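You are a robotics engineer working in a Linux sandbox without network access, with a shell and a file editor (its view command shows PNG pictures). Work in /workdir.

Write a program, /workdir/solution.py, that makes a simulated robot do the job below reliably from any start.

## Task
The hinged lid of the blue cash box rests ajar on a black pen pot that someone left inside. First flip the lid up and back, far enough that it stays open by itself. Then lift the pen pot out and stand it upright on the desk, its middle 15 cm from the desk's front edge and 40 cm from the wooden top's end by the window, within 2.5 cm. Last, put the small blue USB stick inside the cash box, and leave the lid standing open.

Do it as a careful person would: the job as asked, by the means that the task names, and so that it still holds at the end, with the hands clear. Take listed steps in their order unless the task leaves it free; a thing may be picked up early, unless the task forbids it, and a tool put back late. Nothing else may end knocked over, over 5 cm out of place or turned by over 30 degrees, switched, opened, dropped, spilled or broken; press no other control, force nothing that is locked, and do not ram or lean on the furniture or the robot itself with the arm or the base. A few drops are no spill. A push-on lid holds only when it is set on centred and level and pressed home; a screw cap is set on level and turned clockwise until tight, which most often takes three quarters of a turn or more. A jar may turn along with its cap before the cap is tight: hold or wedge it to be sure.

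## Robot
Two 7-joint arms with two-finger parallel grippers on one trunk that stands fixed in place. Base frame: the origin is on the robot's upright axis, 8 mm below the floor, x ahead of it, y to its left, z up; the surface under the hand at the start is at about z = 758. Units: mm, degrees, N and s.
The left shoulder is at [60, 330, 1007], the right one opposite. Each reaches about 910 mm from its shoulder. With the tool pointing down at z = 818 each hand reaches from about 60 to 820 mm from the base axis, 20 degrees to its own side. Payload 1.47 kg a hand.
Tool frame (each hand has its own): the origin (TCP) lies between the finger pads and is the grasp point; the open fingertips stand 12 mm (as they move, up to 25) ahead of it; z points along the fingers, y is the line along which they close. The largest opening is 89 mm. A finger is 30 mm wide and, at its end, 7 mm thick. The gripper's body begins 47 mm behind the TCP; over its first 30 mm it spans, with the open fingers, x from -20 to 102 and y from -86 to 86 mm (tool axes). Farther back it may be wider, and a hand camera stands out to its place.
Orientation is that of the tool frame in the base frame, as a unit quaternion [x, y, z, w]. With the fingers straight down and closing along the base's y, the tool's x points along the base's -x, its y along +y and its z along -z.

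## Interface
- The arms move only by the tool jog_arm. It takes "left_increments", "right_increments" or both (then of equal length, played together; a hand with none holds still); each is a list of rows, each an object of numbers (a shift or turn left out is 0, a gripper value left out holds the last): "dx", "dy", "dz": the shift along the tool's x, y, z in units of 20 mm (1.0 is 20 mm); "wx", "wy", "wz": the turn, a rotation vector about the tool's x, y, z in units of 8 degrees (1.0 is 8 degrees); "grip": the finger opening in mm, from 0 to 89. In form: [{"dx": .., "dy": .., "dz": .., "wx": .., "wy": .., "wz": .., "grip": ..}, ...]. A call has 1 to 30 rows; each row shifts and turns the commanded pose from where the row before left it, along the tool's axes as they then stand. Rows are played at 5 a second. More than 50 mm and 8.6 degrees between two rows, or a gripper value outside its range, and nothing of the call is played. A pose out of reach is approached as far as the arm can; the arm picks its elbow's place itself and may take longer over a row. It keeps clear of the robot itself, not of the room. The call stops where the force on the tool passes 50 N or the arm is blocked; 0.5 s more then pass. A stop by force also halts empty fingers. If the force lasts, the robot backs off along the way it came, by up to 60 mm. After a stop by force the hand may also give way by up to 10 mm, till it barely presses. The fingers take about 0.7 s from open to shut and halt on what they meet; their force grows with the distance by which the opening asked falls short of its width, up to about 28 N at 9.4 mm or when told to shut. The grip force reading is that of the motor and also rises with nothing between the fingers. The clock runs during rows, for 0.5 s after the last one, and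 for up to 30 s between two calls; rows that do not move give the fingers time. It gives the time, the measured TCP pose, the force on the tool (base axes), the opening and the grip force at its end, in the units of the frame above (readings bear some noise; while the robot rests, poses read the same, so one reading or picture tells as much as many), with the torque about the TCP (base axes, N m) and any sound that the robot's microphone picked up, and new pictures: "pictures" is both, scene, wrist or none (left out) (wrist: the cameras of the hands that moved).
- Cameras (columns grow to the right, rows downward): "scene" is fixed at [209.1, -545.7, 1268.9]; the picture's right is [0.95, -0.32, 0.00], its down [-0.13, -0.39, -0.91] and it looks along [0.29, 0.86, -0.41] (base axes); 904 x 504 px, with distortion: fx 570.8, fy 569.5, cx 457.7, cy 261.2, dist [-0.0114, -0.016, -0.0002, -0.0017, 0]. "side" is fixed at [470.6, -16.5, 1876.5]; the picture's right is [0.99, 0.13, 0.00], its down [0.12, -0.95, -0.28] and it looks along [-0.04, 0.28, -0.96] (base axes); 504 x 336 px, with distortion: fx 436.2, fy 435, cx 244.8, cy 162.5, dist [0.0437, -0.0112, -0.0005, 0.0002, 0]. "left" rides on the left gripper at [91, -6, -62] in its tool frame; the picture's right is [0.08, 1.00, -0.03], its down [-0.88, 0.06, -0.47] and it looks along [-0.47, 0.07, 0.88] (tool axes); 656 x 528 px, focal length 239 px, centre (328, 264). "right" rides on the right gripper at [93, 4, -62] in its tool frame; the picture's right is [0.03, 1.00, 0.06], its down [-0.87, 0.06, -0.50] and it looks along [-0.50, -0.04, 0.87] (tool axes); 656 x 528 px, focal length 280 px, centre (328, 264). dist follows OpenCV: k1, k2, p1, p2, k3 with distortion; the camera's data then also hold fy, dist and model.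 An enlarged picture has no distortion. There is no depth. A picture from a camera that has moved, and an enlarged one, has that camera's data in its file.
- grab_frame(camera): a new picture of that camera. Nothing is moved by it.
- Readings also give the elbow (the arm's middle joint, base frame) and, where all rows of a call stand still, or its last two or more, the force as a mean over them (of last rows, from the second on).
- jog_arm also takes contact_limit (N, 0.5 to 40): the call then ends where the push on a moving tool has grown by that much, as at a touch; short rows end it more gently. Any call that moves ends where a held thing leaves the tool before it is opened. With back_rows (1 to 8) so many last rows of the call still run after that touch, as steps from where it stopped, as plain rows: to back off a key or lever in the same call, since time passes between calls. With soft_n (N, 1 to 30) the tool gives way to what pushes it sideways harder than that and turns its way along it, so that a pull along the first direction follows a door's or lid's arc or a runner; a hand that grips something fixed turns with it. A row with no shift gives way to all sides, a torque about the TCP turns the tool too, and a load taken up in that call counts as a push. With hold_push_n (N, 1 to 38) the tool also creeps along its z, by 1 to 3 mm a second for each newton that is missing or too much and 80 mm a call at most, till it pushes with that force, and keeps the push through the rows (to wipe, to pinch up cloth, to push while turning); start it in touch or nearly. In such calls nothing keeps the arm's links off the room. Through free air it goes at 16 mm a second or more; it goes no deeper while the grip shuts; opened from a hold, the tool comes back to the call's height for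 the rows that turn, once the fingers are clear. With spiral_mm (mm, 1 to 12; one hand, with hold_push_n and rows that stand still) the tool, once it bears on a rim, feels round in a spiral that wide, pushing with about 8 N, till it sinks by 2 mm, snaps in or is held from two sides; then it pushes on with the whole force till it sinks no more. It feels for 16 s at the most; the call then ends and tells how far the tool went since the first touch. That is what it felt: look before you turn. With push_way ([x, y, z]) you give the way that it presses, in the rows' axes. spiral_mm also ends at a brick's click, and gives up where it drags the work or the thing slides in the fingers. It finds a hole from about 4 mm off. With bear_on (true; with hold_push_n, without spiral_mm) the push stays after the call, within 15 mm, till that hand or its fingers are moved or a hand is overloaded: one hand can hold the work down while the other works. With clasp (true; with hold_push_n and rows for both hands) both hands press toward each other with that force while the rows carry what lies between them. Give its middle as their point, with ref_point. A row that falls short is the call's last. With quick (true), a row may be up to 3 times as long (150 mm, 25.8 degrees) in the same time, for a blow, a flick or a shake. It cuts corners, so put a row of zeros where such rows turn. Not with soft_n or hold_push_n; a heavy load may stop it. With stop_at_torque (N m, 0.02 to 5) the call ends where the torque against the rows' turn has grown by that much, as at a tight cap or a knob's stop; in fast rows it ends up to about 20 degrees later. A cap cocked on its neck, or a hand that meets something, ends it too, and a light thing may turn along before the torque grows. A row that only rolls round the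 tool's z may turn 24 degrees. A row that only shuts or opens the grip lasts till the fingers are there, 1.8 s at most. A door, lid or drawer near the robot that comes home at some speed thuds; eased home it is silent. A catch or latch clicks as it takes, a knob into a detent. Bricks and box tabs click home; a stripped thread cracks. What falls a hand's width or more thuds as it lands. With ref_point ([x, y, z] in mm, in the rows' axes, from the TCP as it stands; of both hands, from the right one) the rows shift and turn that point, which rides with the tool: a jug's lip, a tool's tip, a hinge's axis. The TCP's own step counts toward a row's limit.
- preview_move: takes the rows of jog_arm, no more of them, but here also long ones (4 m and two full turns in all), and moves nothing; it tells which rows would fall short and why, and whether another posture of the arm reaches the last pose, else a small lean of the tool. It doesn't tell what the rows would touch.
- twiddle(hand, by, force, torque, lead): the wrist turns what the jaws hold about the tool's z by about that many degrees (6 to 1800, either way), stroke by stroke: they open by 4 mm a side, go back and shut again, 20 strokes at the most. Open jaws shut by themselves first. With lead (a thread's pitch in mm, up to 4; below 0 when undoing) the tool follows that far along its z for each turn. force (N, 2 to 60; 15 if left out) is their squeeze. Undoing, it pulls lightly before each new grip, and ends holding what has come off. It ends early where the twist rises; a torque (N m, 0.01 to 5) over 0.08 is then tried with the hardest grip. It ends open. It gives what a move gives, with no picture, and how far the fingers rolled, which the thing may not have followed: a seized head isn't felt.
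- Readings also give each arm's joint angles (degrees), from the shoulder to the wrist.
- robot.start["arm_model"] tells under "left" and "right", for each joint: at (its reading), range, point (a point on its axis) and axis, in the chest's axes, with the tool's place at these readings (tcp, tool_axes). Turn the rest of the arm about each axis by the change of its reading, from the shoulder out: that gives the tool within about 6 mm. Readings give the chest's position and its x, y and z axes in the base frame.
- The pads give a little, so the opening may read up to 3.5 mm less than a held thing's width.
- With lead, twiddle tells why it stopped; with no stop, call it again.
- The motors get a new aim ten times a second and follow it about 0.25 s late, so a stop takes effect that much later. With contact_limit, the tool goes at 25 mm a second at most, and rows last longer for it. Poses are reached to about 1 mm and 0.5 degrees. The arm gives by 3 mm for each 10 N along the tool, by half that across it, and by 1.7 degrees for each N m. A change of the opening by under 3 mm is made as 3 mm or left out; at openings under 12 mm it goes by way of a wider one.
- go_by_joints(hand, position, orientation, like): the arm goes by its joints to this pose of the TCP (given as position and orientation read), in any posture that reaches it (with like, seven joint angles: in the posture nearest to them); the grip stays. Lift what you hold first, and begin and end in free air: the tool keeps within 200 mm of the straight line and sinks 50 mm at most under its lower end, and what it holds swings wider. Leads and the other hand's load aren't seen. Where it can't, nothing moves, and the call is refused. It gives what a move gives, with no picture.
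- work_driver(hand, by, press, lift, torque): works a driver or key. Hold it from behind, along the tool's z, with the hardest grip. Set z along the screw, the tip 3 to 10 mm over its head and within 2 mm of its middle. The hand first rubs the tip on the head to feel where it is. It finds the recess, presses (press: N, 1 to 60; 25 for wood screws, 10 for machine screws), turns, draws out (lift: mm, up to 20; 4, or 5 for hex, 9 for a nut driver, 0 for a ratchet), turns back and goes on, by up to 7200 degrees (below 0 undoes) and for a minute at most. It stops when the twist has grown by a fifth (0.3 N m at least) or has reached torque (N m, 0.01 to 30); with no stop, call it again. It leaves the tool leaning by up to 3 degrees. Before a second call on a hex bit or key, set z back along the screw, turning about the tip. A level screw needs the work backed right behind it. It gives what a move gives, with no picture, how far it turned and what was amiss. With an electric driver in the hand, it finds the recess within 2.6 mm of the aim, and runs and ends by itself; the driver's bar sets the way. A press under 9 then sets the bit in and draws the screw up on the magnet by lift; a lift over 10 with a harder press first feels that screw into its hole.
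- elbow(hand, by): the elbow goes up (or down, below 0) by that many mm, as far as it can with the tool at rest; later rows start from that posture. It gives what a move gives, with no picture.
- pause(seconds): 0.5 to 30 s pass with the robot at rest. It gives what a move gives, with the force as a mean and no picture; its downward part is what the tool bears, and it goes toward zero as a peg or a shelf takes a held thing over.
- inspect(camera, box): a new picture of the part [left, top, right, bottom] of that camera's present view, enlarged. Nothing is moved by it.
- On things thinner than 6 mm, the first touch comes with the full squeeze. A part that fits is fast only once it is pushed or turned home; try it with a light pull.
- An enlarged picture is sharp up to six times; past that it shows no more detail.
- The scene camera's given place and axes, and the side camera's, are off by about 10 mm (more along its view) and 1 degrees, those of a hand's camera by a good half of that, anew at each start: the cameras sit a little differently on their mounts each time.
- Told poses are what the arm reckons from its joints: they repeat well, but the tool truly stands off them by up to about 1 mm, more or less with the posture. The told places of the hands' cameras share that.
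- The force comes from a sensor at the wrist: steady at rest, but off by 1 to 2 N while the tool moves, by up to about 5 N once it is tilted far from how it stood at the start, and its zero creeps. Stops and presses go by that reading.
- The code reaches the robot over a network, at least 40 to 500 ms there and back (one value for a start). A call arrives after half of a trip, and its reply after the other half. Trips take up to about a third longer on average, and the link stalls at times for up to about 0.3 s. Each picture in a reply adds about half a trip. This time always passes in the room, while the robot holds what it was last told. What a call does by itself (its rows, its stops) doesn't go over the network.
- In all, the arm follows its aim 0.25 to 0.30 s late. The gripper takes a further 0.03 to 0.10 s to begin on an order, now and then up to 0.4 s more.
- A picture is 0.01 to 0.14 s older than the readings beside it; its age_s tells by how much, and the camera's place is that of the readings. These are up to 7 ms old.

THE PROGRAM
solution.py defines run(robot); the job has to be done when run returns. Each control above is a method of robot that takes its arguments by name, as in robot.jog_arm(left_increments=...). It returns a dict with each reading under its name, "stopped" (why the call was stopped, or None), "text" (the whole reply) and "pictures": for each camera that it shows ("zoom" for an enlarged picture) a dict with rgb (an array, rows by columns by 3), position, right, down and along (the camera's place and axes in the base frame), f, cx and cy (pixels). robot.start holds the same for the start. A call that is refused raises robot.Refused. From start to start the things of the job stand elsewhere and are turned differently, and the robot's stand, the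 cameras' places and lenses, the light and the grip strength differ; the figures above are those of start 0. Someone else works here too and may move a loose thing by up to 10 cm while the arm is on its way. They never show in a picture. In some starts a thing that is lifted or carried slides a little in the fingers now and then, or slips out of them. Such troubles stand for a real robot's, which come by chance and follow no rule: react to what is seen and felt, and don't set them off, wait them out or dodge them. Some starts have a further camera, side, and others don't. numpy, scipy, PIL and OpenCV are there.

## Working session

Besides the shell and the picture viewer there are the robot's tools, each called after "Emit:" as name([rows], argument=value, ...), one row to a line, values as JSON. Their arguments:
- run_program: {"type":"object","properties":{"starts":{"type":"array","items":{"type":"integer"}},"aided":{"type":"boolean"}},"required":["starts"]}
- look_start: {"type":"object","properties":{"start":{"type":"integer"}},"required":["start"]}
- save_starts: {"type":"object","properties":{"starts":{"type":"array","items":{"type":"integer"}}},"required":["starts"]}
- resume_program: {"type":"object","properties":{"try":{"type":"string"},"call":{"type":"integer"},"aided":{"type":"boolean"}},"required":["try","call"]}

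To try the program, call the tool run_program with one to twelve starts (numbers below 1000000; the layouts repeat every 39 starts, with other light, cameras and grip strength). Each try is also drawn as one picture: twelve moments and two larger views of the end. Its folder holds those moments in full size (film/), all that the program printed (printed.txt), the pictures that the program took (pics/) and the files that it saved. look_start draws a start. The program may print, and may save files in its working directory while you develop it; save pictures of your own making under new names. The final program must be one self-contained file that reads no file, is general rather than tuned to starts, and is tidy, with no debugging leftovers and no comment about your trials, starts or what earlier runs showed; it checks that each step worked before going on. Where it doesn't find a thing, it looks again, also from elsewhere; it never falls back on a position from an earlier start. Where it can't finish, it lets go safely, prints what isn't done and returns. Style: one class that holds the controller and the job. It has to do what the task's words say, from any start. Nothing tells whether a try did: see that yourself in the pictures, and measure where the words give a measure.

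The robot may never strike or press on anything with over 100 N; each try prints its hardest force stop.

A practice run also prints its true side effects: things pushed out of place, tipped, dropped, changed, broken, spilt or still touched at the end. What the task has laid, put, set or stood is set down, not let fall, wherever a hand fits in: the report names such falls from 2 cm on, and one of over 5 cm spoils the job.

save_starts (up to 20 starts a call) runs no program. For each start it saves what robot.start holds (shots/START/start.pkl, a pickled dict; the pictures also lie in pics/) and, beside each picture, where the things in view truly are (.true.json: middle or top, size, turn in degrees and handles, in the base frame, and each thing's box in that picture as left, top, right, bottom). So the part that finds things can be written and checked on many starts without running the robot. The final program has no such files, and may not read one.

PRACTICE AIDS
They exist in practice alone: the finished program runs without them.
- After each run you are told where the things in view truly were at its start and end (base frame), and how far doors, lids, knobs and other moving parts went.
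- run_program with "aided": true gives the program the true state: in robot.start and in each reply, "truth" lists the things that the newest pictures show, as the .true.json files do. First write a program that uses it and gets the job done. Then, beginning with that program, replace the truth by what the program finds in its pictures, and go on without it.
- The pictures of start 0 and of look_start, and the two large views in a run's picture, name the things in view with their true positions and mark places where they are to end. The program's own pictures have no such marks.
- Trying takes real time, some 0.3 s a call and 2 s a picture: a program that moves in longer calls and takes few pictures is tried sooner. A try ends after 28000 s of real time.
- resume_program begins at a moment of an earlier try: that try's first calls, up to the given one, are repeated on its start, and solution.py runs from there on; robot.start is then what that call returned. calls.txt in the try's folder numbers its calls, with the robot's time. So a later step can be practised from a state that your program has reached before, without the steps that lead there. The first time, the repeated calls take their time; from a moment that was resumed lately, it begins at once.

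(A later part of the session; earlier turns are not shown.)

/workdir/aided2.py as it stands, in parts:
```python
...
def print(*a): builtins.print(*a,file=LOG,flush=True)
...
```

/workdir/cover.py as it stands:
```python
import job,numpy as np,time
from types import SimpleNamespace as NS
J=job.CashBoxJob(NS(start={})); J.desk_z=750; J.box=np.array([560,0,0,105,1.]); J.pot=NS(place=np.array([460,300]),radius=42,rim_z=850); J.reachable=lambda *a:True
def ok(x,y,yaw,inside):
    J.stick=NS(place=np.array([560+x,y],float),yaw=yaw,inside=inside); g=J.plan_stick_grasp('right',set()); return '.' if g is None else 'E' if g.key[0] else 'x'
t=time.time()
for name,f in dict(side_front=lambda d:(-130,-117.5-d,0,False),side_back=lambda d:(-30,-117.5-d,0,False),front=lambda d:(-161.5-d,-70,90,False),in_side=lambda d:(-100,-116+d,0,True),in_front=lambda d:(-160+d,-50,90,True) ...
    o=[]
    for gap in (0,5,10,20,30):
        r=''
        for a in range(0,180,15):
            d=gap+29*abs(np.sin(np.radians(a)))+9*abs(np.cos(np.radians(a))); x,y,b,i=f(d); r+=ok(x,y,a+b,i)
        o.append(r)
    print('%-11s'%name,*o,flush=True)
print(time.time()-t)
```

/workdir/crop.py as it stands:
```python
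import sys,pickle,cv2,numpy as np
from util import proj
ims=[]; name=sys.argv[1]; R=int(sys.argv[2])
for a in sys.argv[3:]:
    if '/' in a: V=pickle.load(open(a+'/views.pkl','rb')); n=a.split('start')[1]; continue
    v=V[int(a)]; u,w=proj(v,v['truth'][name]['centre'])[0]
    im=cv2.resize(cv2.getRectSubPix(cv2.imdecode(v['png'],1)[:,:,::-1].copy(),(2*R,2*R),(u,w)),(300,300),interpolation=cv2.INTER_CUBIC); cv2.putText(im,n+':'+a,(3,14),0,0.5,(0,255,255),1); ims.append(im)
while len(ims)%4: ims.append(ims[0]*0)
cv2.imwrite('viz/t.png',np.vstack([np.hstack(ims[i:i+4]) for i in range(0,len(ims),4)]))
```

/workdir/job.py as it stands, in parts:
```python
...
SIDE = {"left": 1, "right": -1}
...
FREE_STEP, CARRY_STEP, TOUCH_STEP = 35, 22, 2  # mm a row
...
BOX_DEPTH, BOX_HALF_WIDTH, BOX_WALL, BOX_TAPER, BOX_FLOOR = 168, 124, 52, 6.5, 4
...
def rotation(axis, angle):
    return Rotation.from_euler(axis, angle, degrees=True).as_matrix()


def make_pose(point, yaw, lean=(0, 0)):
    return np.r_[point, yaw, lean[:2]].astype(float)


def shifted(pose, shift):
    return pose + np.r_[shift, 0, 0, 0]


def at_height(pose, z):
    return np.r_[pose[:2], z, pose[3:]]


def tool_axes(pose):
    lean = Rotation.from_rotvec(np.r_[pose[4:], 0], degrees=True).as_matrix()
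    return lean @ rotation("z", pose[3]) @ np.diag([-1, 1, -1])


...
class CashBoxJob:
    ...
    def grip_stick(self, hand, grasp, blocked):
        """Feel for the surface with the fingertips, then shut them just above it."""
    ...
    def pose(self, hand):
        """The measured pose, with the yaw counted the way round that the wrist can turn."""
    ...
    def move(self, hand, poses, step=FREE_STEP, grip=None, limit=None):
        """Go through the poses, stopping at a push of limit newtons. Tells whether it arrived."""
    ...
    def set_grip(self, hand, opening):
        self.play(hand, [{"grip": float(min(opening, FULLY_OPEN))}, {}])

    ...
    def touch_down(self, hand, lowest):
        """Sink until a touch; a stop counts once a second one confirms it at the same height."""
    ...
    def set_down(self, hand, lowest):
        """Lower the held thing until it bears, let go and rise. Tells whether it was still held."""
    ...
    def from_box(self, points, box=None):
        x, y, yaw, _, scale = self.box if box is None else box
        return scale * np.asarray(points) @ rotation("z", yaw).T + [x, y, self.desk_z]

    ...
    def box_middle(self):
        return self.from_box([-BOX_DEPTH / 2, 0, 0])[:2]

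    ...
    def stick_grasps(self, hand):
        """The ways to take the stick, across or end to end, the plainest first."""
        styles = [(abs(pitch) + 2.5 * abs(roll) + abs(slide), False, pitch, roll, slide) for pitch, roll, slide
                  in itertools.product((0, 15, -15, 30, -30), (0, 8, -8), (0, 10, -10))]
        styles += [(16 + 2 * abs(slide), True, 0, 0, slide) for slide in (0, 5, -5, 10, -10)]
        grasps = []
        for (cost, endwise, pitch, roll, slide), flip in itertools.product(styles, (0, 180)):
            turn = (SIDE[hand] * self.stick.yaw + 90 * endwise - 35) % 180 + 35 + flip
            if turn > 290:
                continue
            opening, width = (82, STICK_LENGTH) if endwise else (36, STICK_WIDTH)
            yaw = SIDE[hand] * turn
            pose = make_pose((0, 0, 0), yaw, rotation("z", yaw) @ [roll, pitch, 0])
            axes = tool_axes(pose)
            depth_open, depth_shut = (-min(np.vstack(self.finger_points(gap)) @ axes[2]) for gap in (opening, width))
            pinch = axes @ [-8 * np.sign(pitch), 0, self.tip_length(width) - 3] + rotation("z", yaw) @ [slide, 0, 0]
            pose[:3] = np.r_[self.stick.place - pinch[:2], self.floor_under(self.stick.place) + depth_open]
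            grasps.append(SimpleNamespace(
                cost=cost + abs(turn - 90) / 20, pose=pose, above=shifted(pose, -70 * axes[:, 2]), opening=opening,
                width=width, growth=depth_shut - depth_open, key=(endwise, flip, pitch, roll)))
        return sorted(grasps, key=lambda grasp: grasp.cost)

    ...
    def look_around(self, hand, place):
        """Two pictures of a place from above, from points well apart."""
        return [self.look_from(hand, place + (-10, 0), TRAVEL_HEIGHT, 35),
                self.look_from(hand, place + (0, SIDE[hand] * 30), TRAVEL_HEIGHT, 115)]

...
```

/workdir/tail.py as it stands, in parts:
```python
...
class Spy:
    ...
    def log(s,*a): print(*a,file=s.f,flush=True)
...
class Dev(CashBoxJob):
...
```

```bash
cd /workdir && grep -E 'calibrate|measure_box|measure_desk' runs/008_start26/log.txt | grep '<' | cut -c1-220; cat > exp1.py <<'E'

def run(robot):
    Dev.V=[]; s=Dev(Spy(robot)); h='right'
    s.desk_z=755.4; s.box=np.array([542,125.5,1,105,1.]); s.loaded_hand=h
    start=s.pose(h); yaw=s.box[2]-TURN; lean=rotation('z',s.box[2])@[0,-40,0]
    end=make_pose(s.from_box([-58,-25,BOX_FLOOR+27]),yaw,lean)
    s.move(h,[shifted(start,(0,0,70)),make_pose(s.from_box([-135,-190,100]),yaw,lean),at_height(end,s.desk_z+100),shifted(end,(0,0,12))],CARRY_STEP)
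    s.touch_down(h,end[2]-6); s.move(h,[shifted(s.pose(h),(0,0,4))]); s.set_grip(h,19); s.move(h,[shifted(s.pose(h),-60*tool_axes(end)[:,2])],11)
    s.look_around(h,s.box_middle())
    pickle.dump(Dev.V,open('views.pkl','wb'))
E
(cat job.py tail.py exp1.py; echo "TURN=90") > solution.py
```

```text
< calibrate None ERR (np.float64(755.3626153605562), [543.0, 562.0, 754.0], {'left': array([-1.2, -3.6, 11.8, -0.4,  0. ,  0.1]), 'right': array([-3.4, -7.1,  1.8, -0.1,  0.1, -0.1])}) cpu 1.2
< measure_box True ERR (array([541. , 124.2,   0.7,  14.4,   1. ]), array([ 0. , -0.8]), 14.3) cpu 0.2
< measure_desk True ERR [432.1 411.5] cpu 0.0
< measure_box True ERR (array([541.2, 125.2,   1. , 105.3,   1. ]), array([-0.8,  0.2]), 105.0) cpu 0.1
```

Emit:
resume_program(try="008_start26", call=91, aided=true)

```text
start 26: the program ran to its end; ended at 198 s after 12 calls; force stops 0; side effects: usb tipped; picture: runs/009_start26/film.png
truly, at the start (base frame, mm): cash box lid middle [461.0, 124.0, 852.0], turned to 14.3 degrees (shut 0.0, open 105.0); pen pot middle [423.0, 123.0, 806.0], turned -89.0 degrees; left desk end top [543.0, 562.0, 754.0], turned -87.0 degrees; usb stick middle [492.0, -367.0, 759.0], turned 155.0 degrees; cash box key middle [350.0, 122.0, 787.0], turned to 0.0 degrees (shut 0.0, open 90.0); cash box middle [456.0, 124.0, 781.0], turned -89.0 degrees
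truly, at the end (base frame, mm): cash box lid middle [586.0, 126.0, 889.0], turned to 105.0 degrees (shut 0.0, open 105.0); pen pot middle [431.0, 412.0, 802.0], turned -88.0 degrees; left desk end top [543.0, 562.0, 754.0], turned -87.0 degrees; usb stick middle [503.0, 98.0, 768.0], turned -89.0 degrees; cash box top [456.0, 124.0, 759.0], turned -89.0 degrees; cash box middle [456.0, 124.0, 781.0], turned -89.0 degrees; cash box key middle [350.0, 122.0, 787.0], turned to 0.0 degrees (shut 0.0, open 90.0); invoice top sheet middle [685.0, -47.0, 755.0], its own corners [[573.0, 16.0, 755.0], [587.0, -131.0, 755.0], [796.0, -111.0, 755.0], [782.0, 37.0, 755.0]], 100% lying open; invoice bottom sheet middle [682.0, -51.0, 755.0], its own corners [[569.0, 9.0, 755.0], [587.0, -138.0, 755.0], [795.0, -112.0, 755.0], [777.0, 35.0, 755.0]], 100% lying open
truly, parts that move: cash box lid turns from 0 (shut) to 105 (open) degrees: 14.3 at the start, 14.3 to 105 on the way, 105 at the end; cash box key turns from 0 (shut) to 90 (open) degrees: 0 at the start, 0 to 0 on the way, 0 at the end; grey stapler release button slides from 0 (shut) to 3 (open) mm: -0 at the start, -0 to -0 on the way, -0 at the end; grey stapler lever turns from 0 (shut) to 10 (open) degrees: -0 at the start, -0 to -0 on the way, -0 at the end; drawer key turns from 0 (shut) to 90 (open) degrees: 0 at the start, 0 to 0 on the way, 0 at the end; top drawer slides from 0 (shut) to 350 (open) mm: 0 at the start, 0 to 0 on the way, 0 at the end; letter scale tare button slides from 0 (shut) to 2 (open) mm: -0 at the start, -0 to -0 on the way, -0 at the end
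```

```bash
cd /workdir && (cat job.py tail.py exp1.py; echo "TURN=270") > solution.py; sed -n '88,93p' runs/008_start26/calls.txt | cut -c1-150
```

```text
88 169.4 s jog_arm
89 171.3 s jog_arm
90 172.2 s jog_arm
91 173.6 s jog_arm
92 178.6 s jog_arm
93 180.6 s jog_arm
```

Emit:
resume_program(try="008_start26", call=91, aided=true)

```text
start 26: the program ran to its end; ended at 210 s after 14 calls; force stops 0; side effects: usb tipped; picture: runs/010_start26/film.png
truly, at the start (base frame, mm): cash box lid middle [461.0, 124.0, 852.0], turned to 14.3 degrees (shut 0.0, open 105.0); pen pot middle [423.0, 123.0, 806.0], turned -89.0 degrees; left desk end top [543.0, 562.0, 754.0], turned -87.0 degrees; usb stick middle [492.0, -367.0, 759.0], turned 155.0 degrees; cash box key middle [350.0, 122.0, 787.0], turned to 0.0 degrees (shut 0.0, open 90.0); cash box middle [456.0, 124.0, 781.0], turned -89.0 degrees
truly, at the end (base frame, mm): cash box lid middle [586.0, 126.0, 889.0], turned to 105.0 degrees (shut 0.0, open 105.0); pen pot middle [431.0, 412.0, 802.0], turned -88.0 degrees; left desk end top [543.0, 562.0, 754.0], turned -87.0 degrees; usb stick middle [503.0, 99.0, 768.0], turned 91.0 degrees; cash box top [456.0, 124.0, 759.0], turned -89.0 degrees; cash box middle [456.0, 124.0, 781.0], turned -89.0 degrees; cash box key middle [350.0, 122.0, 787.0], turned to 0.0 degrees (shut 0.0, open 90.0); invoice top sheet middle [685.0, -47.0, 755.0], its own corners [[573.0, 16.0, 755.0], [587.0, -131.0, 755.0], [796.0, -111.0, 755.0], [782.0, 37.0, 755.0]], 100% lying open; invoice bottom sheet middle [682.0, -51.0, 755.0], its own corners [[569.0, 9.0, 755.0], [587.0, -138.0, 755.0], [795.0, -112.0, 755.0], [777.0, 35.0, 755.0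]], 100% lying open
truly, parts that move: cash box lid turns from 0 (shut) to 105 (open) degrees: 14.3 at the start, 14.3 to 105 on the way, 105 at the end; cash box key turns from 0 (shut) to 90 (open) degrees: 0 at the start, 0 to 0 on the way, 0 at the end
```

```bash
cd /workdir && cut -c1-160 runs/009_start26/log.txt | head -8;  cut -c1-160 runs/010_start26/log.txt | head -8; python3 crop.py 'usb stick' 50 runs/009_start26 0 1 runs/010_start26 0 1
```

```text
 #1 j r 26  t 179.6 [484.6  99.3 796.9] F [-0.1  0.5  0. ] w 8.8 J [-93 -37 140 116 -44  14   7] ez 1216  
 #2 j r 9 3 t 182.1 [484.8  99.8 784.6] F [-0.2  0.3  0.5] w 8.8 J [-93 -40 139 116 -43  12   8] ez 1208 stopped in row 9 (right hand): the force on the tool ch
 #3 j r 1  t 182.9 [484.3  98.8 788. ] F [0.  0.2 0. ] w 8.8 J [-93 -39 139 116 -43  12   8] ez 1210  
 #4 j r 2  t 184.1 [484.3  99.2 789.2] F [0.2 0.5 0.6] w 18.9 J [-93 -39 139 116 -43  13   8] ez 1211  
 #5 j r 6  t 186.0 [445.3  98.3 834.7] F [0.1 0.3 0. ] w 18.9 J [-84 -29 136 122 -44  19   7] ez 1246  
 #6 j l 6  t 187.8 [ 400.   503.9 1095.8] F [0. 0. 0.] w 88.8 J [  34  -30  -46  114  -21   88 -117] ez 1278  
 #7 j r 18  t 192.1 [ 448.5  124.4 1036.3] F [-0.4 -0.2  0.3] w 18.9 J [-110  -28  150   72   14   83 -103] ez 1246  
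 #8 j r 3  t 193.9 [ 448.4  124.1 1035.9] F [ 0.2 -0.2  0. ] w 88.8 J [-110  -28  150   72   14   83 -103] ez 1246  
 #1 j r 30  t 180.2 [412.4 -72.3 854.4] F [0.2 0.3 0. ] w 8.8 J [-87   7 126 148 -69  25 142] ez 1302  
 #2 j r 19  t 185.7 [485.3  99.1 797.9] F [-0.2  0.6  0.4] w 8.8 J [  -8  116  101  118 -153  114  175] ez 885  
 #3 j r 9 3 t 188.3 [485.1  98.8 784.2] F [-0.3  0.4  0.7] w 8.8 J [  -9  117   99  118 -154  113  176] ez 882 stopped in row 9 (right hand): the force on the t
 #4 j r 1  t 189.1 [485.   99.  787.8] F [ 0.2  0.2 -0.2] w 8.8 J [  -8  117  100  118 -154  114  175] ez 880  
 #5 j r 2  t 190.3 [485.2  98.9 788.6] F [0.3 0.4 0.7] w 18.9 J [  -8  117  100  118 -154  114  175] ez 881  
 #6 j r 6  t 192.3 [447.1  98.  834.4] F [0.2 0.1 0.1] w 18.9 J [  -4  118  106  123 -153  123  176] ez 884  
 #7 j l 6  t 194.2 [ 400.   503.9 1095.4] F [-0.1 -0.3 -0.2] w 88.8 J [  34  -30  -46  114  -21   88 -117] ez 1279  
 #8 j r 30  t 200.9 [ 446.8  115.2 1036. ] F [0.4 0.3 0.5] w 18.9 J [   9   83  125   83 -102  126   15] ez 1072  
```

View /workdir/viz/t.png

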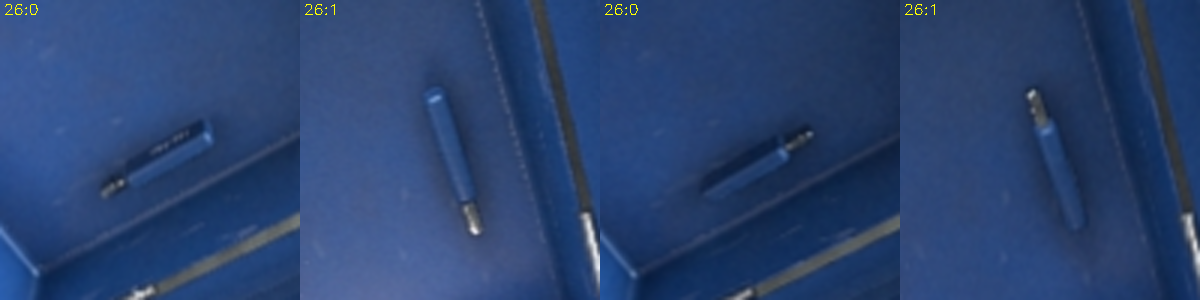

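```bash
cd /workdir && cat > exp1.py <<'E'

def run(robot):
    Dev.V=[]; s=Dev(Spy(robot)); h='right'
    s.desk_z=755.4; s.box=np.array([542,125.5,1,105,1.]); s.loaded_hand=h
    p=s.pose(h); y=tool_axes(p)[:,1]*WAY; up=np.array([0,0,1.])
    s.move(h,[shifted(p,7*y+9*up),shifted(p,25*y+18*up)],3); s.move(h,[shifted(s.pose(h),(0,0,50))])
    s.look_around(h,s.box_middle())
    pickle.dump(Dev.V,open('views.pkl','wb'))
E
(cat job.py tail.py exp1.py; echo "WAY=1") > solution.py
```

```text
(no output)
```

Emit:
resume_program(try="008_start26", call=94, aided=true)

```text
start 26: the program ran to its end; ended at 197 s after 9 calls; force stops 0; side effects: usb tipped; picture: runs/011_start26/film.png
truly, at the start (base frame, mm): cash box lid middle [461.0, 124.0, 852.0], turned to 14.3 degrees (shut 0.0, open 105.0); pen pot middle [423.0, 123.0, 806.0], turned -89.0 degrees; left desk end top [543.0, 562.0, 754.0], turned -87.0 degrees; usb stick middle [492.0, -367.0, 759.0], turned 155.0 degrees; cash box key middle [350.0, 122.0, 787.0], turned to 0.0 degrees (shut 0.0, open 90.0); cash box middle [456.0, 124.0, 781.0], turned -89.0 degrees
truly, at the end (base frame, mm): cash box lid middle [586.0, 126.0, 889.0], turned to 105.0 degrees (shut 0.0, open 105.0); pen pot middle [431.0, 412.0, 802.0], turned -88.0 degrees; left desk end top [543.0, 562.0, 754.0], turned -87.0 degrees; usb stick middle [460.0, 98.0, 768.0], turned -89.0 degrees; cash box top [456.0, 124.0, 759.0], turned -89.0 degrees; cash box middle [456.0, 124.0, 781.0], turned -89.0 degrees; cash box key middle [350.0, 122.0, 787.0], turned to 0.0 degrees (shut 0.0, open 90.0); invoice top sheet middle [685.0, -47.0, 755.0], its own corners [[573.0, 16.0, 755.0], [587.0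, -131.0, 755.0], [796.0, -111.0, 755.0], [782.0, 37.0, 755.0]], 100% lying open; invoice bottom sheet middle [682.0, -51.0, 755.0], its own corners [[569.0, 9.0, 755.0], [587.0, -138.0, 755.0], [795.0, -112.0, 755.0], [777.0, 35.0, 755.0]], 100% lying open
truly, parts that move: cash box lid turns from 0 (shut) to 105 (open) degrees: 14.3 at the start, 14.3 to 105 on the way, 105 at the end; cash box key turns from 0 (shut) to 90 (open) degrees: 0 at the start, 0 to 0 on the way, 0 at the end
```

```bash
cd /workdir && (cat job.py tail.py exp1.py; echo "WAY=-1") > solution.py
```

```text
(no output)
```

Emit:
resume_program(try="008_start26", call=94, aided=true)

```text
start 26: the program ran to its end; ended at 198 s after 9 calls; force stops 0; side effects: usb tipped; picture: runs/012_start26/film.png
truly, at the start (base frame, mm): cash box lid middle [461.0, 124.0, 852.0], turned to 14.3 degrees (shut 0.0, open 105.0); pen pot middle [423.0, 123.0, 806.0], turned -89.0 degrees; left desk end top [543.0, 562.0, 754.0], turned -87.0 degrees; usb stick middle [492.0, -367.0, 759.0], turned 155.0 degrees; cash box key middle [350.0, 122.0, 787.0], turned to 0.0 degrees (shut 0.0, open 90.0); cash box middle [456.0, 124.0, 781.0], turned -89.0 degrees
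truly, at the end (base frame, mm): cash box lid middle [586.0, 126.0, 889.0], turned to 105.0 degrees (shut 0.0, open 105.0); pen pot middle [431.0, 412.0, 802.0], turned -88.0 degrees; left desk end top [543.0, 562.0, 754.0], turned -87.0 degrees; usb stick middle [435.0, 98.0, 768.0], turned -89.0 degrees; cash box top [456.0, 124.0, 759.0], turned -89.0 degrees; cash box middle [456.0, 124.0, 781.0], turned -89.0 degrees; cash box key middle [350.0, 122.0, 787.0], turned to 0.0 degrees (shut 0.0, open 90.0); invoice top sheet middle [685.0, -47.0, 755.0], its own corners [[573.0, 16.0, 755.0], [587.0, -131.0, 755.0], [796.0, -111.0, 755.0], [782.0, 37.0, 755.0]], 100% lying open; invoice bottom sheet middle [682.0, -51.0, 755.0], its own corners [[569.0, 9.0, 755.0], [587.0, -138.0, 755.0], [795.0, -112.0, 755.0], [777.0, 35.0, 755.0]], 100% lying open
truly, parts that move: cash box lid turns from 0 (shut) to 105 (open) degrees: 14.3 at the start, 14.3 to 105 on the way, 105 at the end; cash box key turns from 0 (shut) to 90 (open) degrees: 0 at the start, 0 to 0 on the way, 0 at the end
```

```bash
cd /workdir && cat job.py tail.py > solution.py; python3 crop.py 'usb stick' 50 runs/011_start26 0 1 runs/012_start26 0 1
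```

```text
(no output)
```

View /workdir/viz/t.png

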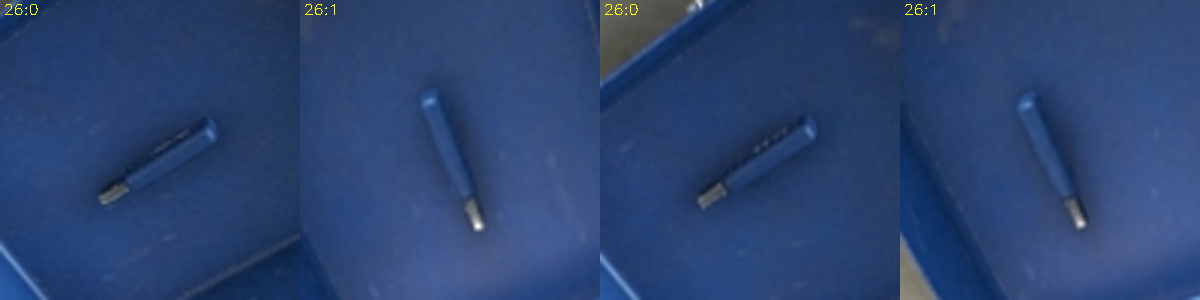

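```bash
cd /workdir && grep -E 'detect_stick' runs/008_start26/log.txt | grep '<' | sed -n 3p | cut -c1-220; python3 - <<'E'
s=open('job.py').read()
def rep(a,b):
    global s
    assert s.count(a)==1,a
    s=s.replace(a,b)
rep("itertools.product((0, 15, -15, 30, -30), (0, 8, -8), (0, 10, -10))]","itertools.product((0, 15, -15, 30), (0, 8, -8), (0, 10, -10))]")
rep("styles += [(16 + 2 * abs(slide), True, 0, 0, slide) for slide in (0, 5, -5, 10, -10)]",
"""styles += [(16 + abs(pitch) + 2 * abs(slide), True, pitch, 0, slide) for pitch, slide
                   in ((0, 0), (0, 5), (0, -5), (0, 10), (0, -10), (15, 0), (-15, 0), (15, 3), (-15, -3), (30, 0), (30, 3))]""")
open('job.py','w').write(s)
E
cat > exp1.py <<'E'

def run(robot):
    Dev.V=[]; s=Dev(Spy(robot)); h='right'
    s.desk_z=755.4; s.box=np.array([542,125.5,1,105,1.]); s.pot=SimpleNamespace(place=np.array([431,412]),radius=42,rim_z=850)
    s.robot.grab_frame(camera='right'); u=s.robot.T['usb stick']
    s.stick=SimpleNamespace(place=np.array(u['centre'][:2]),yaw=YAW,inside=False)
    g=[g for g in s.stick_grasps(h) if g.key==(True,0,P1,0)][0]
    s.grip_stick(h,g,set()); start=s.pose(h); yaw=s.box[2]-90
    end=make_pose(s.from_box([-90,-10,BOX_FLOOR+26]),yaw,rotation('z',yaw)@[0,P2,0])
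    s.move(h,[shifted(start,(0,0,80)),at_height(end,start[2]+80),shifted(end,(0,0,12))],CARRY_STEP)
    s.set_down(h,end[2]-8)
    s.look_around(h,s.box_middle())
    pickle.dump(Dev.V,open('views.pkl','wb'))
E
Y=$(grep -E '< detect_stick' runs/008_start26/log.txt | sed -n 3p | sed "s/.*'yaw': \([-0-9.]*\).*/\1/"); echo "YAW=$Y" >> exp1.py
(cat job.py tail.py exp1.py; echo "P1,P2=-15,30") > solution.py; python3 cover.py
```

```text
< detect_stick {'place': [420.71, -92.74], 'yaw': -51.76, 'inside': False, 'score': [0.33000001311302185, 0.07000000029802322]} ERR [-0.6  1.3  0.2] cpu 2.1
side_front  ....xxxxx... ...xxxxxxx.. E..xxxxxxx.E EExxxxxxxxEE EExxxxxxxxEE
side_back   ....xxxxx... ....xxxxxx.. ....xxxxxx.. EE..xxxxxx.. ExExxxxxxxxE
front       ....xxxxx... ...xxxxxxx.. ...xxxxxxx.. ..xxxxxxxxx. EExxxxxxxxxx
in_side     ...xxxxxxx.. ...xxxxxxxx. ..xxxxxxxxxx xExxxxxxxxxx xxxxxxxxxxxx
in_front    E..xxxxxxx.. EExxxxxxxxx. EExxxxxxxxxx xxxxxxxxxxxx xxxxxxxxxxxx
in_back     ...x........ ..xxx...xxx. ..xxxx.xxxx. .xxxxxxxxxxx xxxxxxxxxExx
33.94947147369385
```

Emit:
resume_program(try="008_start26", call=83, aided=true)

```text
start 26: the program ran to its end; ended at 193 s after 18 calls; force stops 0; side effects: usb tipped; picture: runs/013_start26/film.png
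truly, at the start (base frame, mm): cash box lid middle [461.0, 124.0, 852.0], turned to 14.3 degrees (shut 0.0, open 105.0); pen pot middle [423.0, 123.0, 806.0], turned -89.0 degrees; left desk end top [543.0, 562.0, 754.0], turned -87.0 degrees; usb stick middle [492.0, -367.0, 759.0], turned 155.0 degrees; cash box key middle [350.0, 122.0, 787.0], turned to 0.0 degrees (shut 0.0, open 90.0); cash box middle [456.0, 124.0, 781.0], turned -89.0 degrees
truly, at the end (base frame, mm): cash box lid middle [586.0, 126.0, 889.0], turned to 105.0 degrees (shut 0.0, open 105.0); pen pot middle [431.0, 412.0, 802.0], turned -88.0 degrees; left desk end top [543.0, 562.0, 754.0], turned -87.0 degrees; usb stick middle [451.0, 123.0, 763.0], turned -4.0 degrees; cash box top [456.0, 124.0, 759.0], turned -89.0 degrees; cash box middle [456.0, 124.0, 781.0], turned -89.0 degrees; cash box key middle [350.0, 122.0, 787.0], turned to 0.0 degrees (shut 0.0, open 90.0); invoice top sheet middle [685.0, -47.0, 755.0], its own corners [[573.0, 16.0, 755.0], [587.0, -131.0, 755.0], [796.0, -111.0, 755.0], [782.0, 37.0, 755.0]], 100% lying open; invoice bottom sheet middle [682.0, -51.0, 755.0], its own corners [[569.0, 9.0, 755.0], [587.0, -138.0, 755.0], [795.0, -112.0, 755.0], [777.0, 35.0, 755.0]], 100% lying open
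truly, parts that move: cash box lid turns from 0 (shut) to 105 (open) degrees: 14.3 at the start, 14.3 to 105 on the way, 105 at the end; cash box key turns from 0 (shut) to 90 (open) degrees: 0 at the start, 0 to 0 on the way, 0 at the end; grey stapler release button slides from 0 (shut) to 3 (open) mm: -0 at the start, -0 to -0 on the way, -0 at the end; grey stapler lever turns from 0 (shut) to 10 (open) degrees: -0 at the start, -0 to -0 on the way, -0 at the end; drawer key turns from 0 (shut) to 90 (open) degrees: 0 at the start, 0 to 0 on the way, 0 at the end; top drawer slides from 0 (shut) to 350 (open) mm: 0 at the start, 0 to 0 on the way, 0 at the end; letter scale tare button slides from 0 (shut) to 2 (open) mm: -0 at the start, -0 to -0 on the way, -0 at the end
```

```bash
cd /workdir && (cat job.py tail.py exp1.py; echo "P1,P2=30,-15") > solution.py
```

```text
(no output)
```

Emit:
resume_program(try="008_start26", call=83, aided=true)

```text
start 26: the program ran to its end; ended at 198 s after 23 calls; force stops 0; side effects: none; picture: runs/014_start26/film.png
truly, at the start (base frame, mm): cash box lid middle [461.0, 124.0, 852.0], turned to 14.3 degrees (shut 0.0, open 105.0); pen pot middle [423.0, 123.0, 806.0], turned -89.0 degrees; left desk end top [543.0, 562.0, 754.0], turned -87.0 degrees; usb stick middle [492.0, -367.0, 759.0], turned 155.0 degrees; cash box key middle [350.0, 122.0, 787.0], turned to 0.0 degrees (shut 0.0, open 90.0); cash box middle [456.0, 124.0, 781.0], turned -89.0 degrees
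truly, at the end (base frame, mm): cash box lid middle [586.0, 126.0, 889.0], turned to 105.0 degrees (shut 0.0, open 105.0); pen pot middle [431.0, 412.0, 802.0], turned -88.0 degrees; left desk end top [543.0, 562.0, 754.0], turned -87.0 degrees; usb stick middle [446.0, 69.0, 763.0], turned -10.0 degrees; cash box top [456.0, 124.0, 759.0], turned -89.0 degrees; cash box middle [456.0, 124.0, 781.0], turned -89.0 degrees; cash box key middle [350.0, 122.0, 787.0], turned to 0.0 degrees (shut 0.0, open 90.0); invoice bottom sheet middle [682.0, -51.0, 755.0], its own corners [[569.0, 9.0, 755.0], [587.0, -138.0, 755.0], [795.0, -112.0, 755.0], [777.0, 35.0, 755.0]], 100% lying open; invoice top sheet middle [685.0, -47.0, 755.0], its own corners [[573.0, 16.0, 755.0], [587.0, -131.0, 755.0], [796.0, -111.0, 755.0], [782.0, 37.0, 755.0]], 100% lying open; order form top sheet middle [688.0, -237.0, 755.0], its own corners [[585.0, -161.0, 755.0], [581.0, -308.0, 755.0], [791.0, -314.0, 755.0], [795.0, -166.0, 755.0]], 100% lying open; order form bottom sheet middle [685.0, -241.0, 755.0], its own corners [[580.0, -167.0, 755.0], [580.0, -315.0, 755.0], [790.0, -315.0, 755.0], [790.0, -167.0, 755.0]], 100% lying open; staple strip middle [853.0, 22.0, 761.0], turned -90.0 degrees; staple strip middle [855.0, -4.0, 761.0], turned -87.0 degrees; staple box middle [854.0, -4.0, 761.0], turned -87.0 degrees
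truly, parts that move: cash box lid turns from 0 (shut) to 105 (open) degrees: 14.3 at the start, 14.3 to 105 on the way, 105 at the end; cash box key turns from 0 (shut) to 90 (open) degrees: 0 at the start, 0 to 0 on the way, 0 at the end; grey stapler lever turns from 0 (shut) to 10 (open) degrees: -0 at the start, -0 to -0 on the way, -0 at the end
```

```bash
cd /workdir && cat job.py tail.py > solution.py; for r in 013 014; do grep '#' runs/${r}_start26/log.txt | cut -c1-130 | head -10; done; python3 crop.py 'usb stick' 50 runs/013_start26 0 1 runs/014_start26 0 1
```

```text
 #2 j r 12  t 162.2 [431.4 -86.1 840.8] F [-0.3 -0.5  0. ] w 88.8 J [-93 -29 121 116  24  67 -23] ez 1250  
 #3 j r 1  t 163.0 [432.1 -83.7 840.9] F [-0.2  0.1 -0.3] w 81.6 J [-93 -29 121 115  24  67 -23] ez 1249  
 #4 j r 2 6 t 166.1 [417.6 -96.1 781.6] F [-0.1  0.1  0. ] w 81.6 J [-94 -33 125 122  30  58 -26] ez 1236  
 #5 j r 7 3 t 168.0 [417.9 -96.  772.7] F [-0.4  0.   0.7] w 81.6 J [-94 -34 126 122  31  57 -27] ez 1232 stopped in row 7 (right 
 #6 j r 1  t 169.2 [417.3 -95.8 779.4] F [-0.1  0.1  0.7] w 81.6 J [-94 -34 125 122  30  58 -27] ez 1234  
 #7 j r 2  t 171.2 [417.7 -95.4 779.7] F [-0.3 -0.1  0.1] w 59.2 J [-94 -34 125 121  30  58 -27] ez 1234  
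 #8 j r 19  t 175.6 [452.1 113.2 797.7] F [ 0.4 -0.2  0.1] w 59.2 J [-107  -33  149  113   73   38 -102] ez 1230  
 #9 j r 11 3 t 178.1 [451.9 113.8 784.6] F [-0.1  0.   0.3] w 59.2 J [-108  -34  149  112   75   37 -104] ez 1223 stopped in row 9
 #10 j r 2  t 179.3 [451.9 113.8 784.6] F [-0.3  0.1  0.1] w 79.2 J [-108  -34  149  112   75   37 -104] ez 1223  
 #11 j r 5  t 180.9 [451.4 113.6 834.7] F [-0.3  0.2  0.2] w 79.2 J [-104  -28  144  114   68   40  -97] ez 1244  
 #2 j r 14  t 162.6 [ 390.1 -118.6  836.3] F [ 0.  -0.5  0. ] w 88.8 J [-122    6  137  159  -73   -8   51] ez 1302  
 #3 j r 1  t 163.9 [ 391.1 -116.2  835.9] F [-0.3  0.2  0. ] w 81.6 J [-120    6  136  159  -71   -8   49] ez 1302  
 #4 j r 2 6 t 167.1 [418.4 -95.8 784.4] F [0.2 0.4 0.1] w 81.6 J [-141  -12  166  158  -25  -21   14] ez 1284  
 #5 j r 7 3 t 169.1 [418.1 -95.  775.2] F [0.  0.4 0.3] w 81.6 J [-133  -15  158  158  -30  -24   19] ez 1278 stopped in row 7 (ri
 #6 j r 1  t 169.9 [417.9 -95.8 781.5] F [0.  0.6 0.2] w 81.6 J [-132  -13  157  158  -29  -23   18] ez 1281  
 #7 j r 2  t 171.3 [418.4 -96.1 781.2] F [-0.3  0.3  0.2] w 59.2 J [-132  -13  157  158  -29  -23   18] ez 1281  
 #8 j r 19  t 175.7 [444.6  70.7 859.8] F [-0.2  0.1 -0.1] w 59.2 J [-118  -76  109   30 -123  -92  133] ez 1059  
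 #9 j r 30 3 t 182.4 [444.9  73.  801.9] F [ 0.  -0.1 -0.2] w 59.2 J [-115  -77  118   39 -130  -83  132] ez 1047  
 #10 j r 12 3 t 185.0 [445.3  73.2 786.9] F [-0.2  0.   0.3] w 59.2 J [-115  -79  118   39 -129  -82  132] ez 1041 stopped in row 
 #11 j r 2  t 186.2 [445.3  73.2 786.9] F [-0.2 -0.1 -0.2] w 79.2 J [-115  -79  118   39 -129  -82  132] ez 1041  
```

View /workdir/viz/t.png

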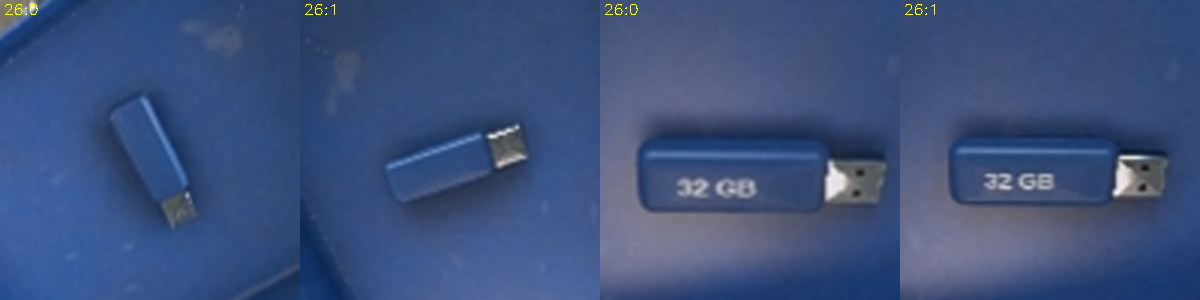

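```bash
cd /workdir && python3 - <<'E'
from util import *
import re
m=start(0)['arm_model']
for h in m: 
    js=m[h]['joints'] if isinstance(m[h],dict) and 'joints' in m[h] else m[h]
    print(h,[j['range'] for j in js] if isinstance(js,list) else js)
for run in sorted(glob.glob('runs/00[78]_*')):
    o=[]
    for h in 'lr':
        J=np.array([[int(x) for x in l.split(' J [')[1].split(']')[0].split()] for l in open(run+'/log.txt') if re.match(r' #\d+ j '+h,l)])
        o.append(' '.join('%d..%d'%(a,b) for a,b in zip(J.min(0),J.max(0))))
    if run[-2:] in('t2','t3','26','24','11','23','27','22'): print(run[5:],' | '.join(o))
print([(start(s)['left_joint angles'],start(s)['right_joint angles']) for s in (1,2)])
E
grep '#' runs/014_start26/log.txt | tail -9 | cut -c1-140
```

```text
left {'at': [70.46, -35.6, -38.01, 115.84, -21.04, 93.39, -143.3], 'range': [[-175.0, 175.0], [-116.0, 118.0], [-175.0, 175.0], [-3.0, 181.0], [-175.0, 175.0], [-95.0, 178.0], [-175.0, 175.0]], 'point': [[60.0, 330.0, 0.0], [60.0, 330.0, 0.0], [2.9, 490.7, 238.3], [44.7, 469.8, 262.3], [332.0, 290.2, 354.5], [332.0, 290.2, 354.5], [392.8, 244.8, 257.4]], 'axis': [[0.0, 0.0, -1.0], [0.9424, 0.3345, 0.0], [0.1947, -0.5485, -0.8131], [0.575, 0.7355, -0.3585], [-0.8001, 0.5971, -0.0583], [0.5981, 0.8014, -0.0001], [0.0008, -0.0005, 1.0]], 'slides': [False, False, False, False, False, False, False], 'tcp': [392.7, 244.8, 107.6], 'tool_axes': [[-1.0, 0.0006, 0.0008], [0.0006, 1.0, 0.0005], [-0.0008, 0.0005, -1.0]]}
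right {'at': [51.84, -15.35, -13.52, 99.6, -3.55, 95.28, -141.57], 'range': [[-175.0, 175.0], [-116.0, 118.0], [-175.0, 175.0], [-3.0, 181.0], [-175.0, 175.0], [-95.0, 178.0], [-175.0, 175.0]], 'point': [[60.0, -330.0, 0.0], [60.0, -330.0, 0.0], [12.1, -391.0, 282.5], [52.1, -359.9, 296.1], [316.6, -156.0, 404.9], [316.6, -156.0, 404.9], [376.1, -108.7, 308.0]], 'axis': [[0.0, 0.0, 1.0], [-0.7863, 0.6179, 0.0], [-0.1636, -0.2081, 0.9643], [-0.6252, 0.778, 0.0619], [0.7797, 0.6192, 0.093], [-0.6219, 0.7831, 0.0002], [0.0006, 0.0007, -1.0]], 'slides': [False, False, False, False, False, False, False], 'tcp': [376.2, -108.6, 158.2], 'tool_axes': [[-1.0, -0.0004, -0.0006], [-0.0004, 1.0, 0.0007], [0.0006, 0.0007, -1.0]]}
007_start11 46..83 -41..-17 -73..-16 109..135 -36..7 51..93 -112..37 | -39..37 -52..24 -15..98 82..156 -41..20 -2..86 -117..16
007_start2 33..69 -34..4 -59..1 105..150 -26..19 41..88 -122..39 | -30..65 -40..26 -42..46 89..163 -87..12 24..89 -149..46
007_start24 -15..37 -39..13 -35..75 96..160 -45..21 12..86 -134..45 | 30..149 -69..-26 -112..-30 109..154 -75..-10 43..109 -128..-1
007_start3 41..98 -50..21 -77..-15 96..148 -40..24 46..89 -119..42 | -51..51 -65..56 -23..94 25..166 -95..19 -30..91 -128..43
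008_start11 46..104 -54..2 -78..-15 109..148 -49..7 39..99 -114..37 | -112..37 -53..54 -15..151 77..154 -37..24 -1..101 -117..47
008_start22 16..55 -34..26 -47..26 91..155 -86..19 38..87 -123..53 | 36..156 -59..-17 -125..-37 114..144 -48..-15 36..104 -110..0
008_start23 17..43 -29..6 -42..11 104..152 -15..21 39..86 -138..29 | -47..47 -53..42 -22..90 70..151 -64..19 -11..88 -128..35
008_start26 19..50 -34..1 -58..2 105..152 -23..18 41..89 -136..21 | -128..43 -38..52 -20..147 68..141 -70..33 22..100 -161..37
008_start27 39..74 -44..5 -72..-8 104..150 -34..19 44..94 -121..36 | -43..33 -41..43 -13..90 68..160 -41..20 -13..87 -152..-5
008_start3 41..144 -34..36 -156..-14 96..149 -23..36 38..89 -156..42 | -51..43 -54..36 -21..94 73..166 -31..19 -27..86 -128..51
[([16.4, 5.8, 15.7, 85.6, -1.7, 88.8, -147.9], [60.6, -40.8, -22.5, 119.2, -14.7, 99.1, -139.2]), ([58.2, -29.4, -20.5, 109.0, -10.0, 98.7, -141.3], [71.4, -25.2, -28.2, 97.6, -12.0, 104.6, -137.6])]
 #13 j l 6  t 189.7 [ 399.8  503.8 1095.7] F [-0.2 -0.3  0.3] w 88.8 J [  34  -30  -46  114  -21   88 -117] ez 1279  
 #14 j r 16  t 190.5 [445.   71.8 861.5] F [0.  0.1 0.1] w 79.2 J [-121  -77  113   25 -126  -93  136] ez 1054  
 #15 e r 0  t 191.5 [444.7  72.2 861.9] F [ 0.2 -0.2 -0.3] w 79.2 J [-121  -77  112   25 -126  -93  136] ez 1054  
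 #16 j r 15  t 192.4 [443.6  70.4 873.8] F [ 0.2  0.5 -0.1] w 79.2 J [-118  -75  109   30 -124  -94  133] ez 1065  
 #17 j r 3  t 193.8 [443.6  70.3 873.6] F [-0.3  0.4 -0.2] w 88.8 J [-118  -75  110   30 -124  -94  133] ez 1065  
 #19 j r 9  t 194.9 [442.7  68.6 895.7] F [ 0.  -0.1 -0.2] w 88.8 J [-122  -74  115   23 -129  -96  136] ez 1068  
 #20 e r 0  t 195.9 [442.6  68.7 895.7] F [-0.1  0.1  0.2] w 88.8 J [-120  -73  114   27 -129  -95  135] ez 1073  
 #21 j r 8  t 196.7 [441.3  68.  907.1] F [ 0.1  0.3 -0.2] w 88.8 J [-120  -72  113   27 -128  -96  134] ez 1078  
 #22 j r 3  t 197.9 [441.3  68.  906.8] F [ 0.   0.3 -0.2] w 88.8 J [-120  -72  113   27 -128  -96  134] ez 1078  
```

```bash
cd /workdir && cat > exp2.py <<'E'

def run(robot):
    Dev.V=[]; s=Dev(Spy(robot)); h='right'
    s.desk_z=755.4; s.box=np.array([542,125.5,1,105,1.]); s.pot=SimpleNamespace(place=np.array([431,412]),radius=42,rim_z=850)
    s.move(h,[at_height(s.pose(h),s.desk_z+340)])
    def relax():
        p=s.pose(h); az=np.degrees(np.arctan2(330-SIDE[h]*p[1],p[0]-60))
        s.state=s.robot.go_by_joints(hand=h,position=list(s.state[h+'_position']),orientation=list(s.state[h+'_orientation']),like=[az,-15,0,115,0,80,az+SIDE[h]*p[3]-180]); s.robot.log(s.state['text'][:300],az)
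    relax(); relax()
    s.look_around(h,s.box_middle()); relax()
    s.robot.log(s.robot.elbow(hand=h,by=100)['text'][:200])
    pickle.dump(Dev.V,open('views.pkl','wb'))
E
cat job.py tail.py exp2.py > solution.py
cat > fk.py <<'E'
from util import *
M=start(0)['arm_model']
def fk(h,q):
    m=M[h]; R=np.eye(3); t=np.zeros(3)
    for a,p,d in zip(m['axis'],m['point'],np.array(q)-m['at']):
        Q=Rot.from_rotvec(np.array(a)*d,degrees=True).as_matrix(); t=t+R@(p-Q@p); R=R@Q
    return R@m['tcp']+t+[0,0,1007],R@np.array(m['tool_axes']).T
E
```

```text
(no output)
```

Emit:
resume_program(try="008_start26", call=83, aided=true)

```text
start 26: the program ran to its end; ended at 176 s after 12 calls; force stops 0; side effects: usb tipped; picture: runs/015_start26/film.png
truly, at the start (base frame, mm): cash box lid middle [461.0, 124.0, 852.0], turned to 14.3 degrees (shut 0.0, open 105.0); pen pot middle [423.0, 123.0, 806.0], turned -89.0 degrees; left desk end top [543.0, 562.0, 754.0], turned -87.0 degrees; usb stick middle [492.0, -367.0, 759.0], turned 155.0 degrees; cash box key middle [350.0, 122.0, 787.0], turned to 0.0 degrees (shut 0.0, open 90.0); cash box middle [456.0, 124.0, 781.0], turned -89.0 degrees
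truly, at the end (base frame, mm): cash box lid middle [586.0, 126.0, 889.0], turned to 105.0 degrees (shut 0.0, open 105.0); pen pot middle [431.0, 412.0, 802.0], turned -88.0 degrees; left desk end top [543.0, 562.0, 754.0], turned -87.0 degrees; usb stick middle [420.0, -94.0, 764.0], turned -52.0 degrees; cash box top [456.0, 124.0, 759.0], turned -89.0 degrees; cash box middle [456.0, 124.0, 781.0], turned -89.0 degrees; cash box key middle [350.0, 122.0, 787.0], turned to 0.0 degrees (shut 0.0, open 90.0); invoice top sheet middle [685.0, -47.0, 755.0], its own corners [[573.0, 16.0, 755.0], [587.0, -131.0, 755.0], [796.0, -111.0, 755.0], [782.0, 37.0, 755.0]], 100% lying open; invoice bottom sheet middle [682.0, -51.0, 755.0], its own corners [[569.0, 9.0, 755.0], [587.0, -138.0, 755.0], [795.0, -112.0, 755.0], [777.0, 35.0, 755.0]], 100% lying open
truly, parts that move: cash box lid turns from 0 (shut) to 105 (open) degrees: 14.3 at the start, 14.3 to 105 on the way, 105 at the end; cash box key turns from 0 (shut) to 90 (open) degrees: 0 at the start, 0 to 0 on the way, 0 at the end
```

```bash
cd /workdir && cat job.py tail.py > solution.py; cut -c1-200 runs/015_start26/log.txt | grep -v '^left_'
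```

```text
 #1 j r 2  t 160.0 [ 412.2  -90.3 1095.4] F [-0.1  0.1  0.3] w 88.8 J [-78  20 124 106 -17  86 -16] ez 1292  
 #2 g r 0  t 163.4 [ 412.7  -90.6 1095.8] F [-0.3  0.2 -0.1] w 88.8 J [ 37 -10  -2 106   0  83 -31] ez 1305  
time_s: 163.4
 #3 g r 0  t 164.3 [ 412.8  -90.3 1095.5] F [-0.3  0.1 -0.1] w 88.8 J [ 37 -10  -2 106   0  83 -31] ez 1305  
time_s: 164.3
 #4 j l 6  t 166.1 [ 399.7  504.1 1095.7] F [ 0.2 -0.2  0.2] w 88.8 J [  34  -30  -46  114  -21   88 -117] ez 1279  
 #5 j r 10  t 168.7 [ 447.9  124.3 1036.8] F [0.1 0.  0.3] w 88.8 J [ 43  25   9  72  -4  83 -94] ez 1250  
 #6 j r 3  t 170.0 [ 448.1  123.5 1036.2] F [-0.1  0.2  0.2] w 88.8 J [ 43  25   9  72  -4  83 -93] ez 1250  
  view 0 right [ 448.1  123.5 1036.2  -35.    -0.1   -0.1]
 #8 j r 11  t 172.9 [ 458.4   93.7 1034.8] F [0.  0.4 0.1] w 88.8 J [ 48  21  -1  78   0  81 -18] ez 1261  
 #9 j r 3  t 174.2 [ 458.    94.2 1034.9] F [0.  0.2 0.1] w 88.8 J [ 48  21  -1  78   0  80 -18] ez 1261  
  view 1 right [ 458.    94.2 1034.9 -115.     0.2   -0. ]
 #11 g r 0  t 175.2 [ 457.9   94.2 1034.9] F [-0.1  0.2  0.1] w 88.8 J [ 48  21  -1  78   0  80 -18] ez 1261  
time_s: 175.2
 #12 e r 0  t 176.2 [ 458.    94.2 1034.9] F [0.  0.5 0.1] w 88.8 J [ 48  21  -1  78   0  80 -18] ez 1261  
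time_s: 176.2
```

```bash
cd /workdir && python3 - <<'E'
from fk import *
for a,b in (([-78,20,124,106,-17,86,-16],[37,-10,-2,106,0,83,-31]),([2,7,53,101,-6,76,-89],[52,5,0,101,0,76,-91])):
    P=np.array([fk('right',q)[0] for q in np.linspace(a,b,7)]); print((P-P[0]).round())
E
```

```text
[[  0.   0.   0.]
 [  1.  11. -54.]
 [ -0.  15. -85.]
 [  0.  14. -89.]
 [  2.  13. -69.]
 [  1.  12. -33.]
 [ -0.   6.   7.]]
[[ 0.  0.  0.]
 [-0.  0. -5.]
 [-1.  0. -7.]
 [-1.  0. -9.]
 [-1.  0. -9.]
 [-1.  0. -8.]
 [-1.  0. -5.]]
```

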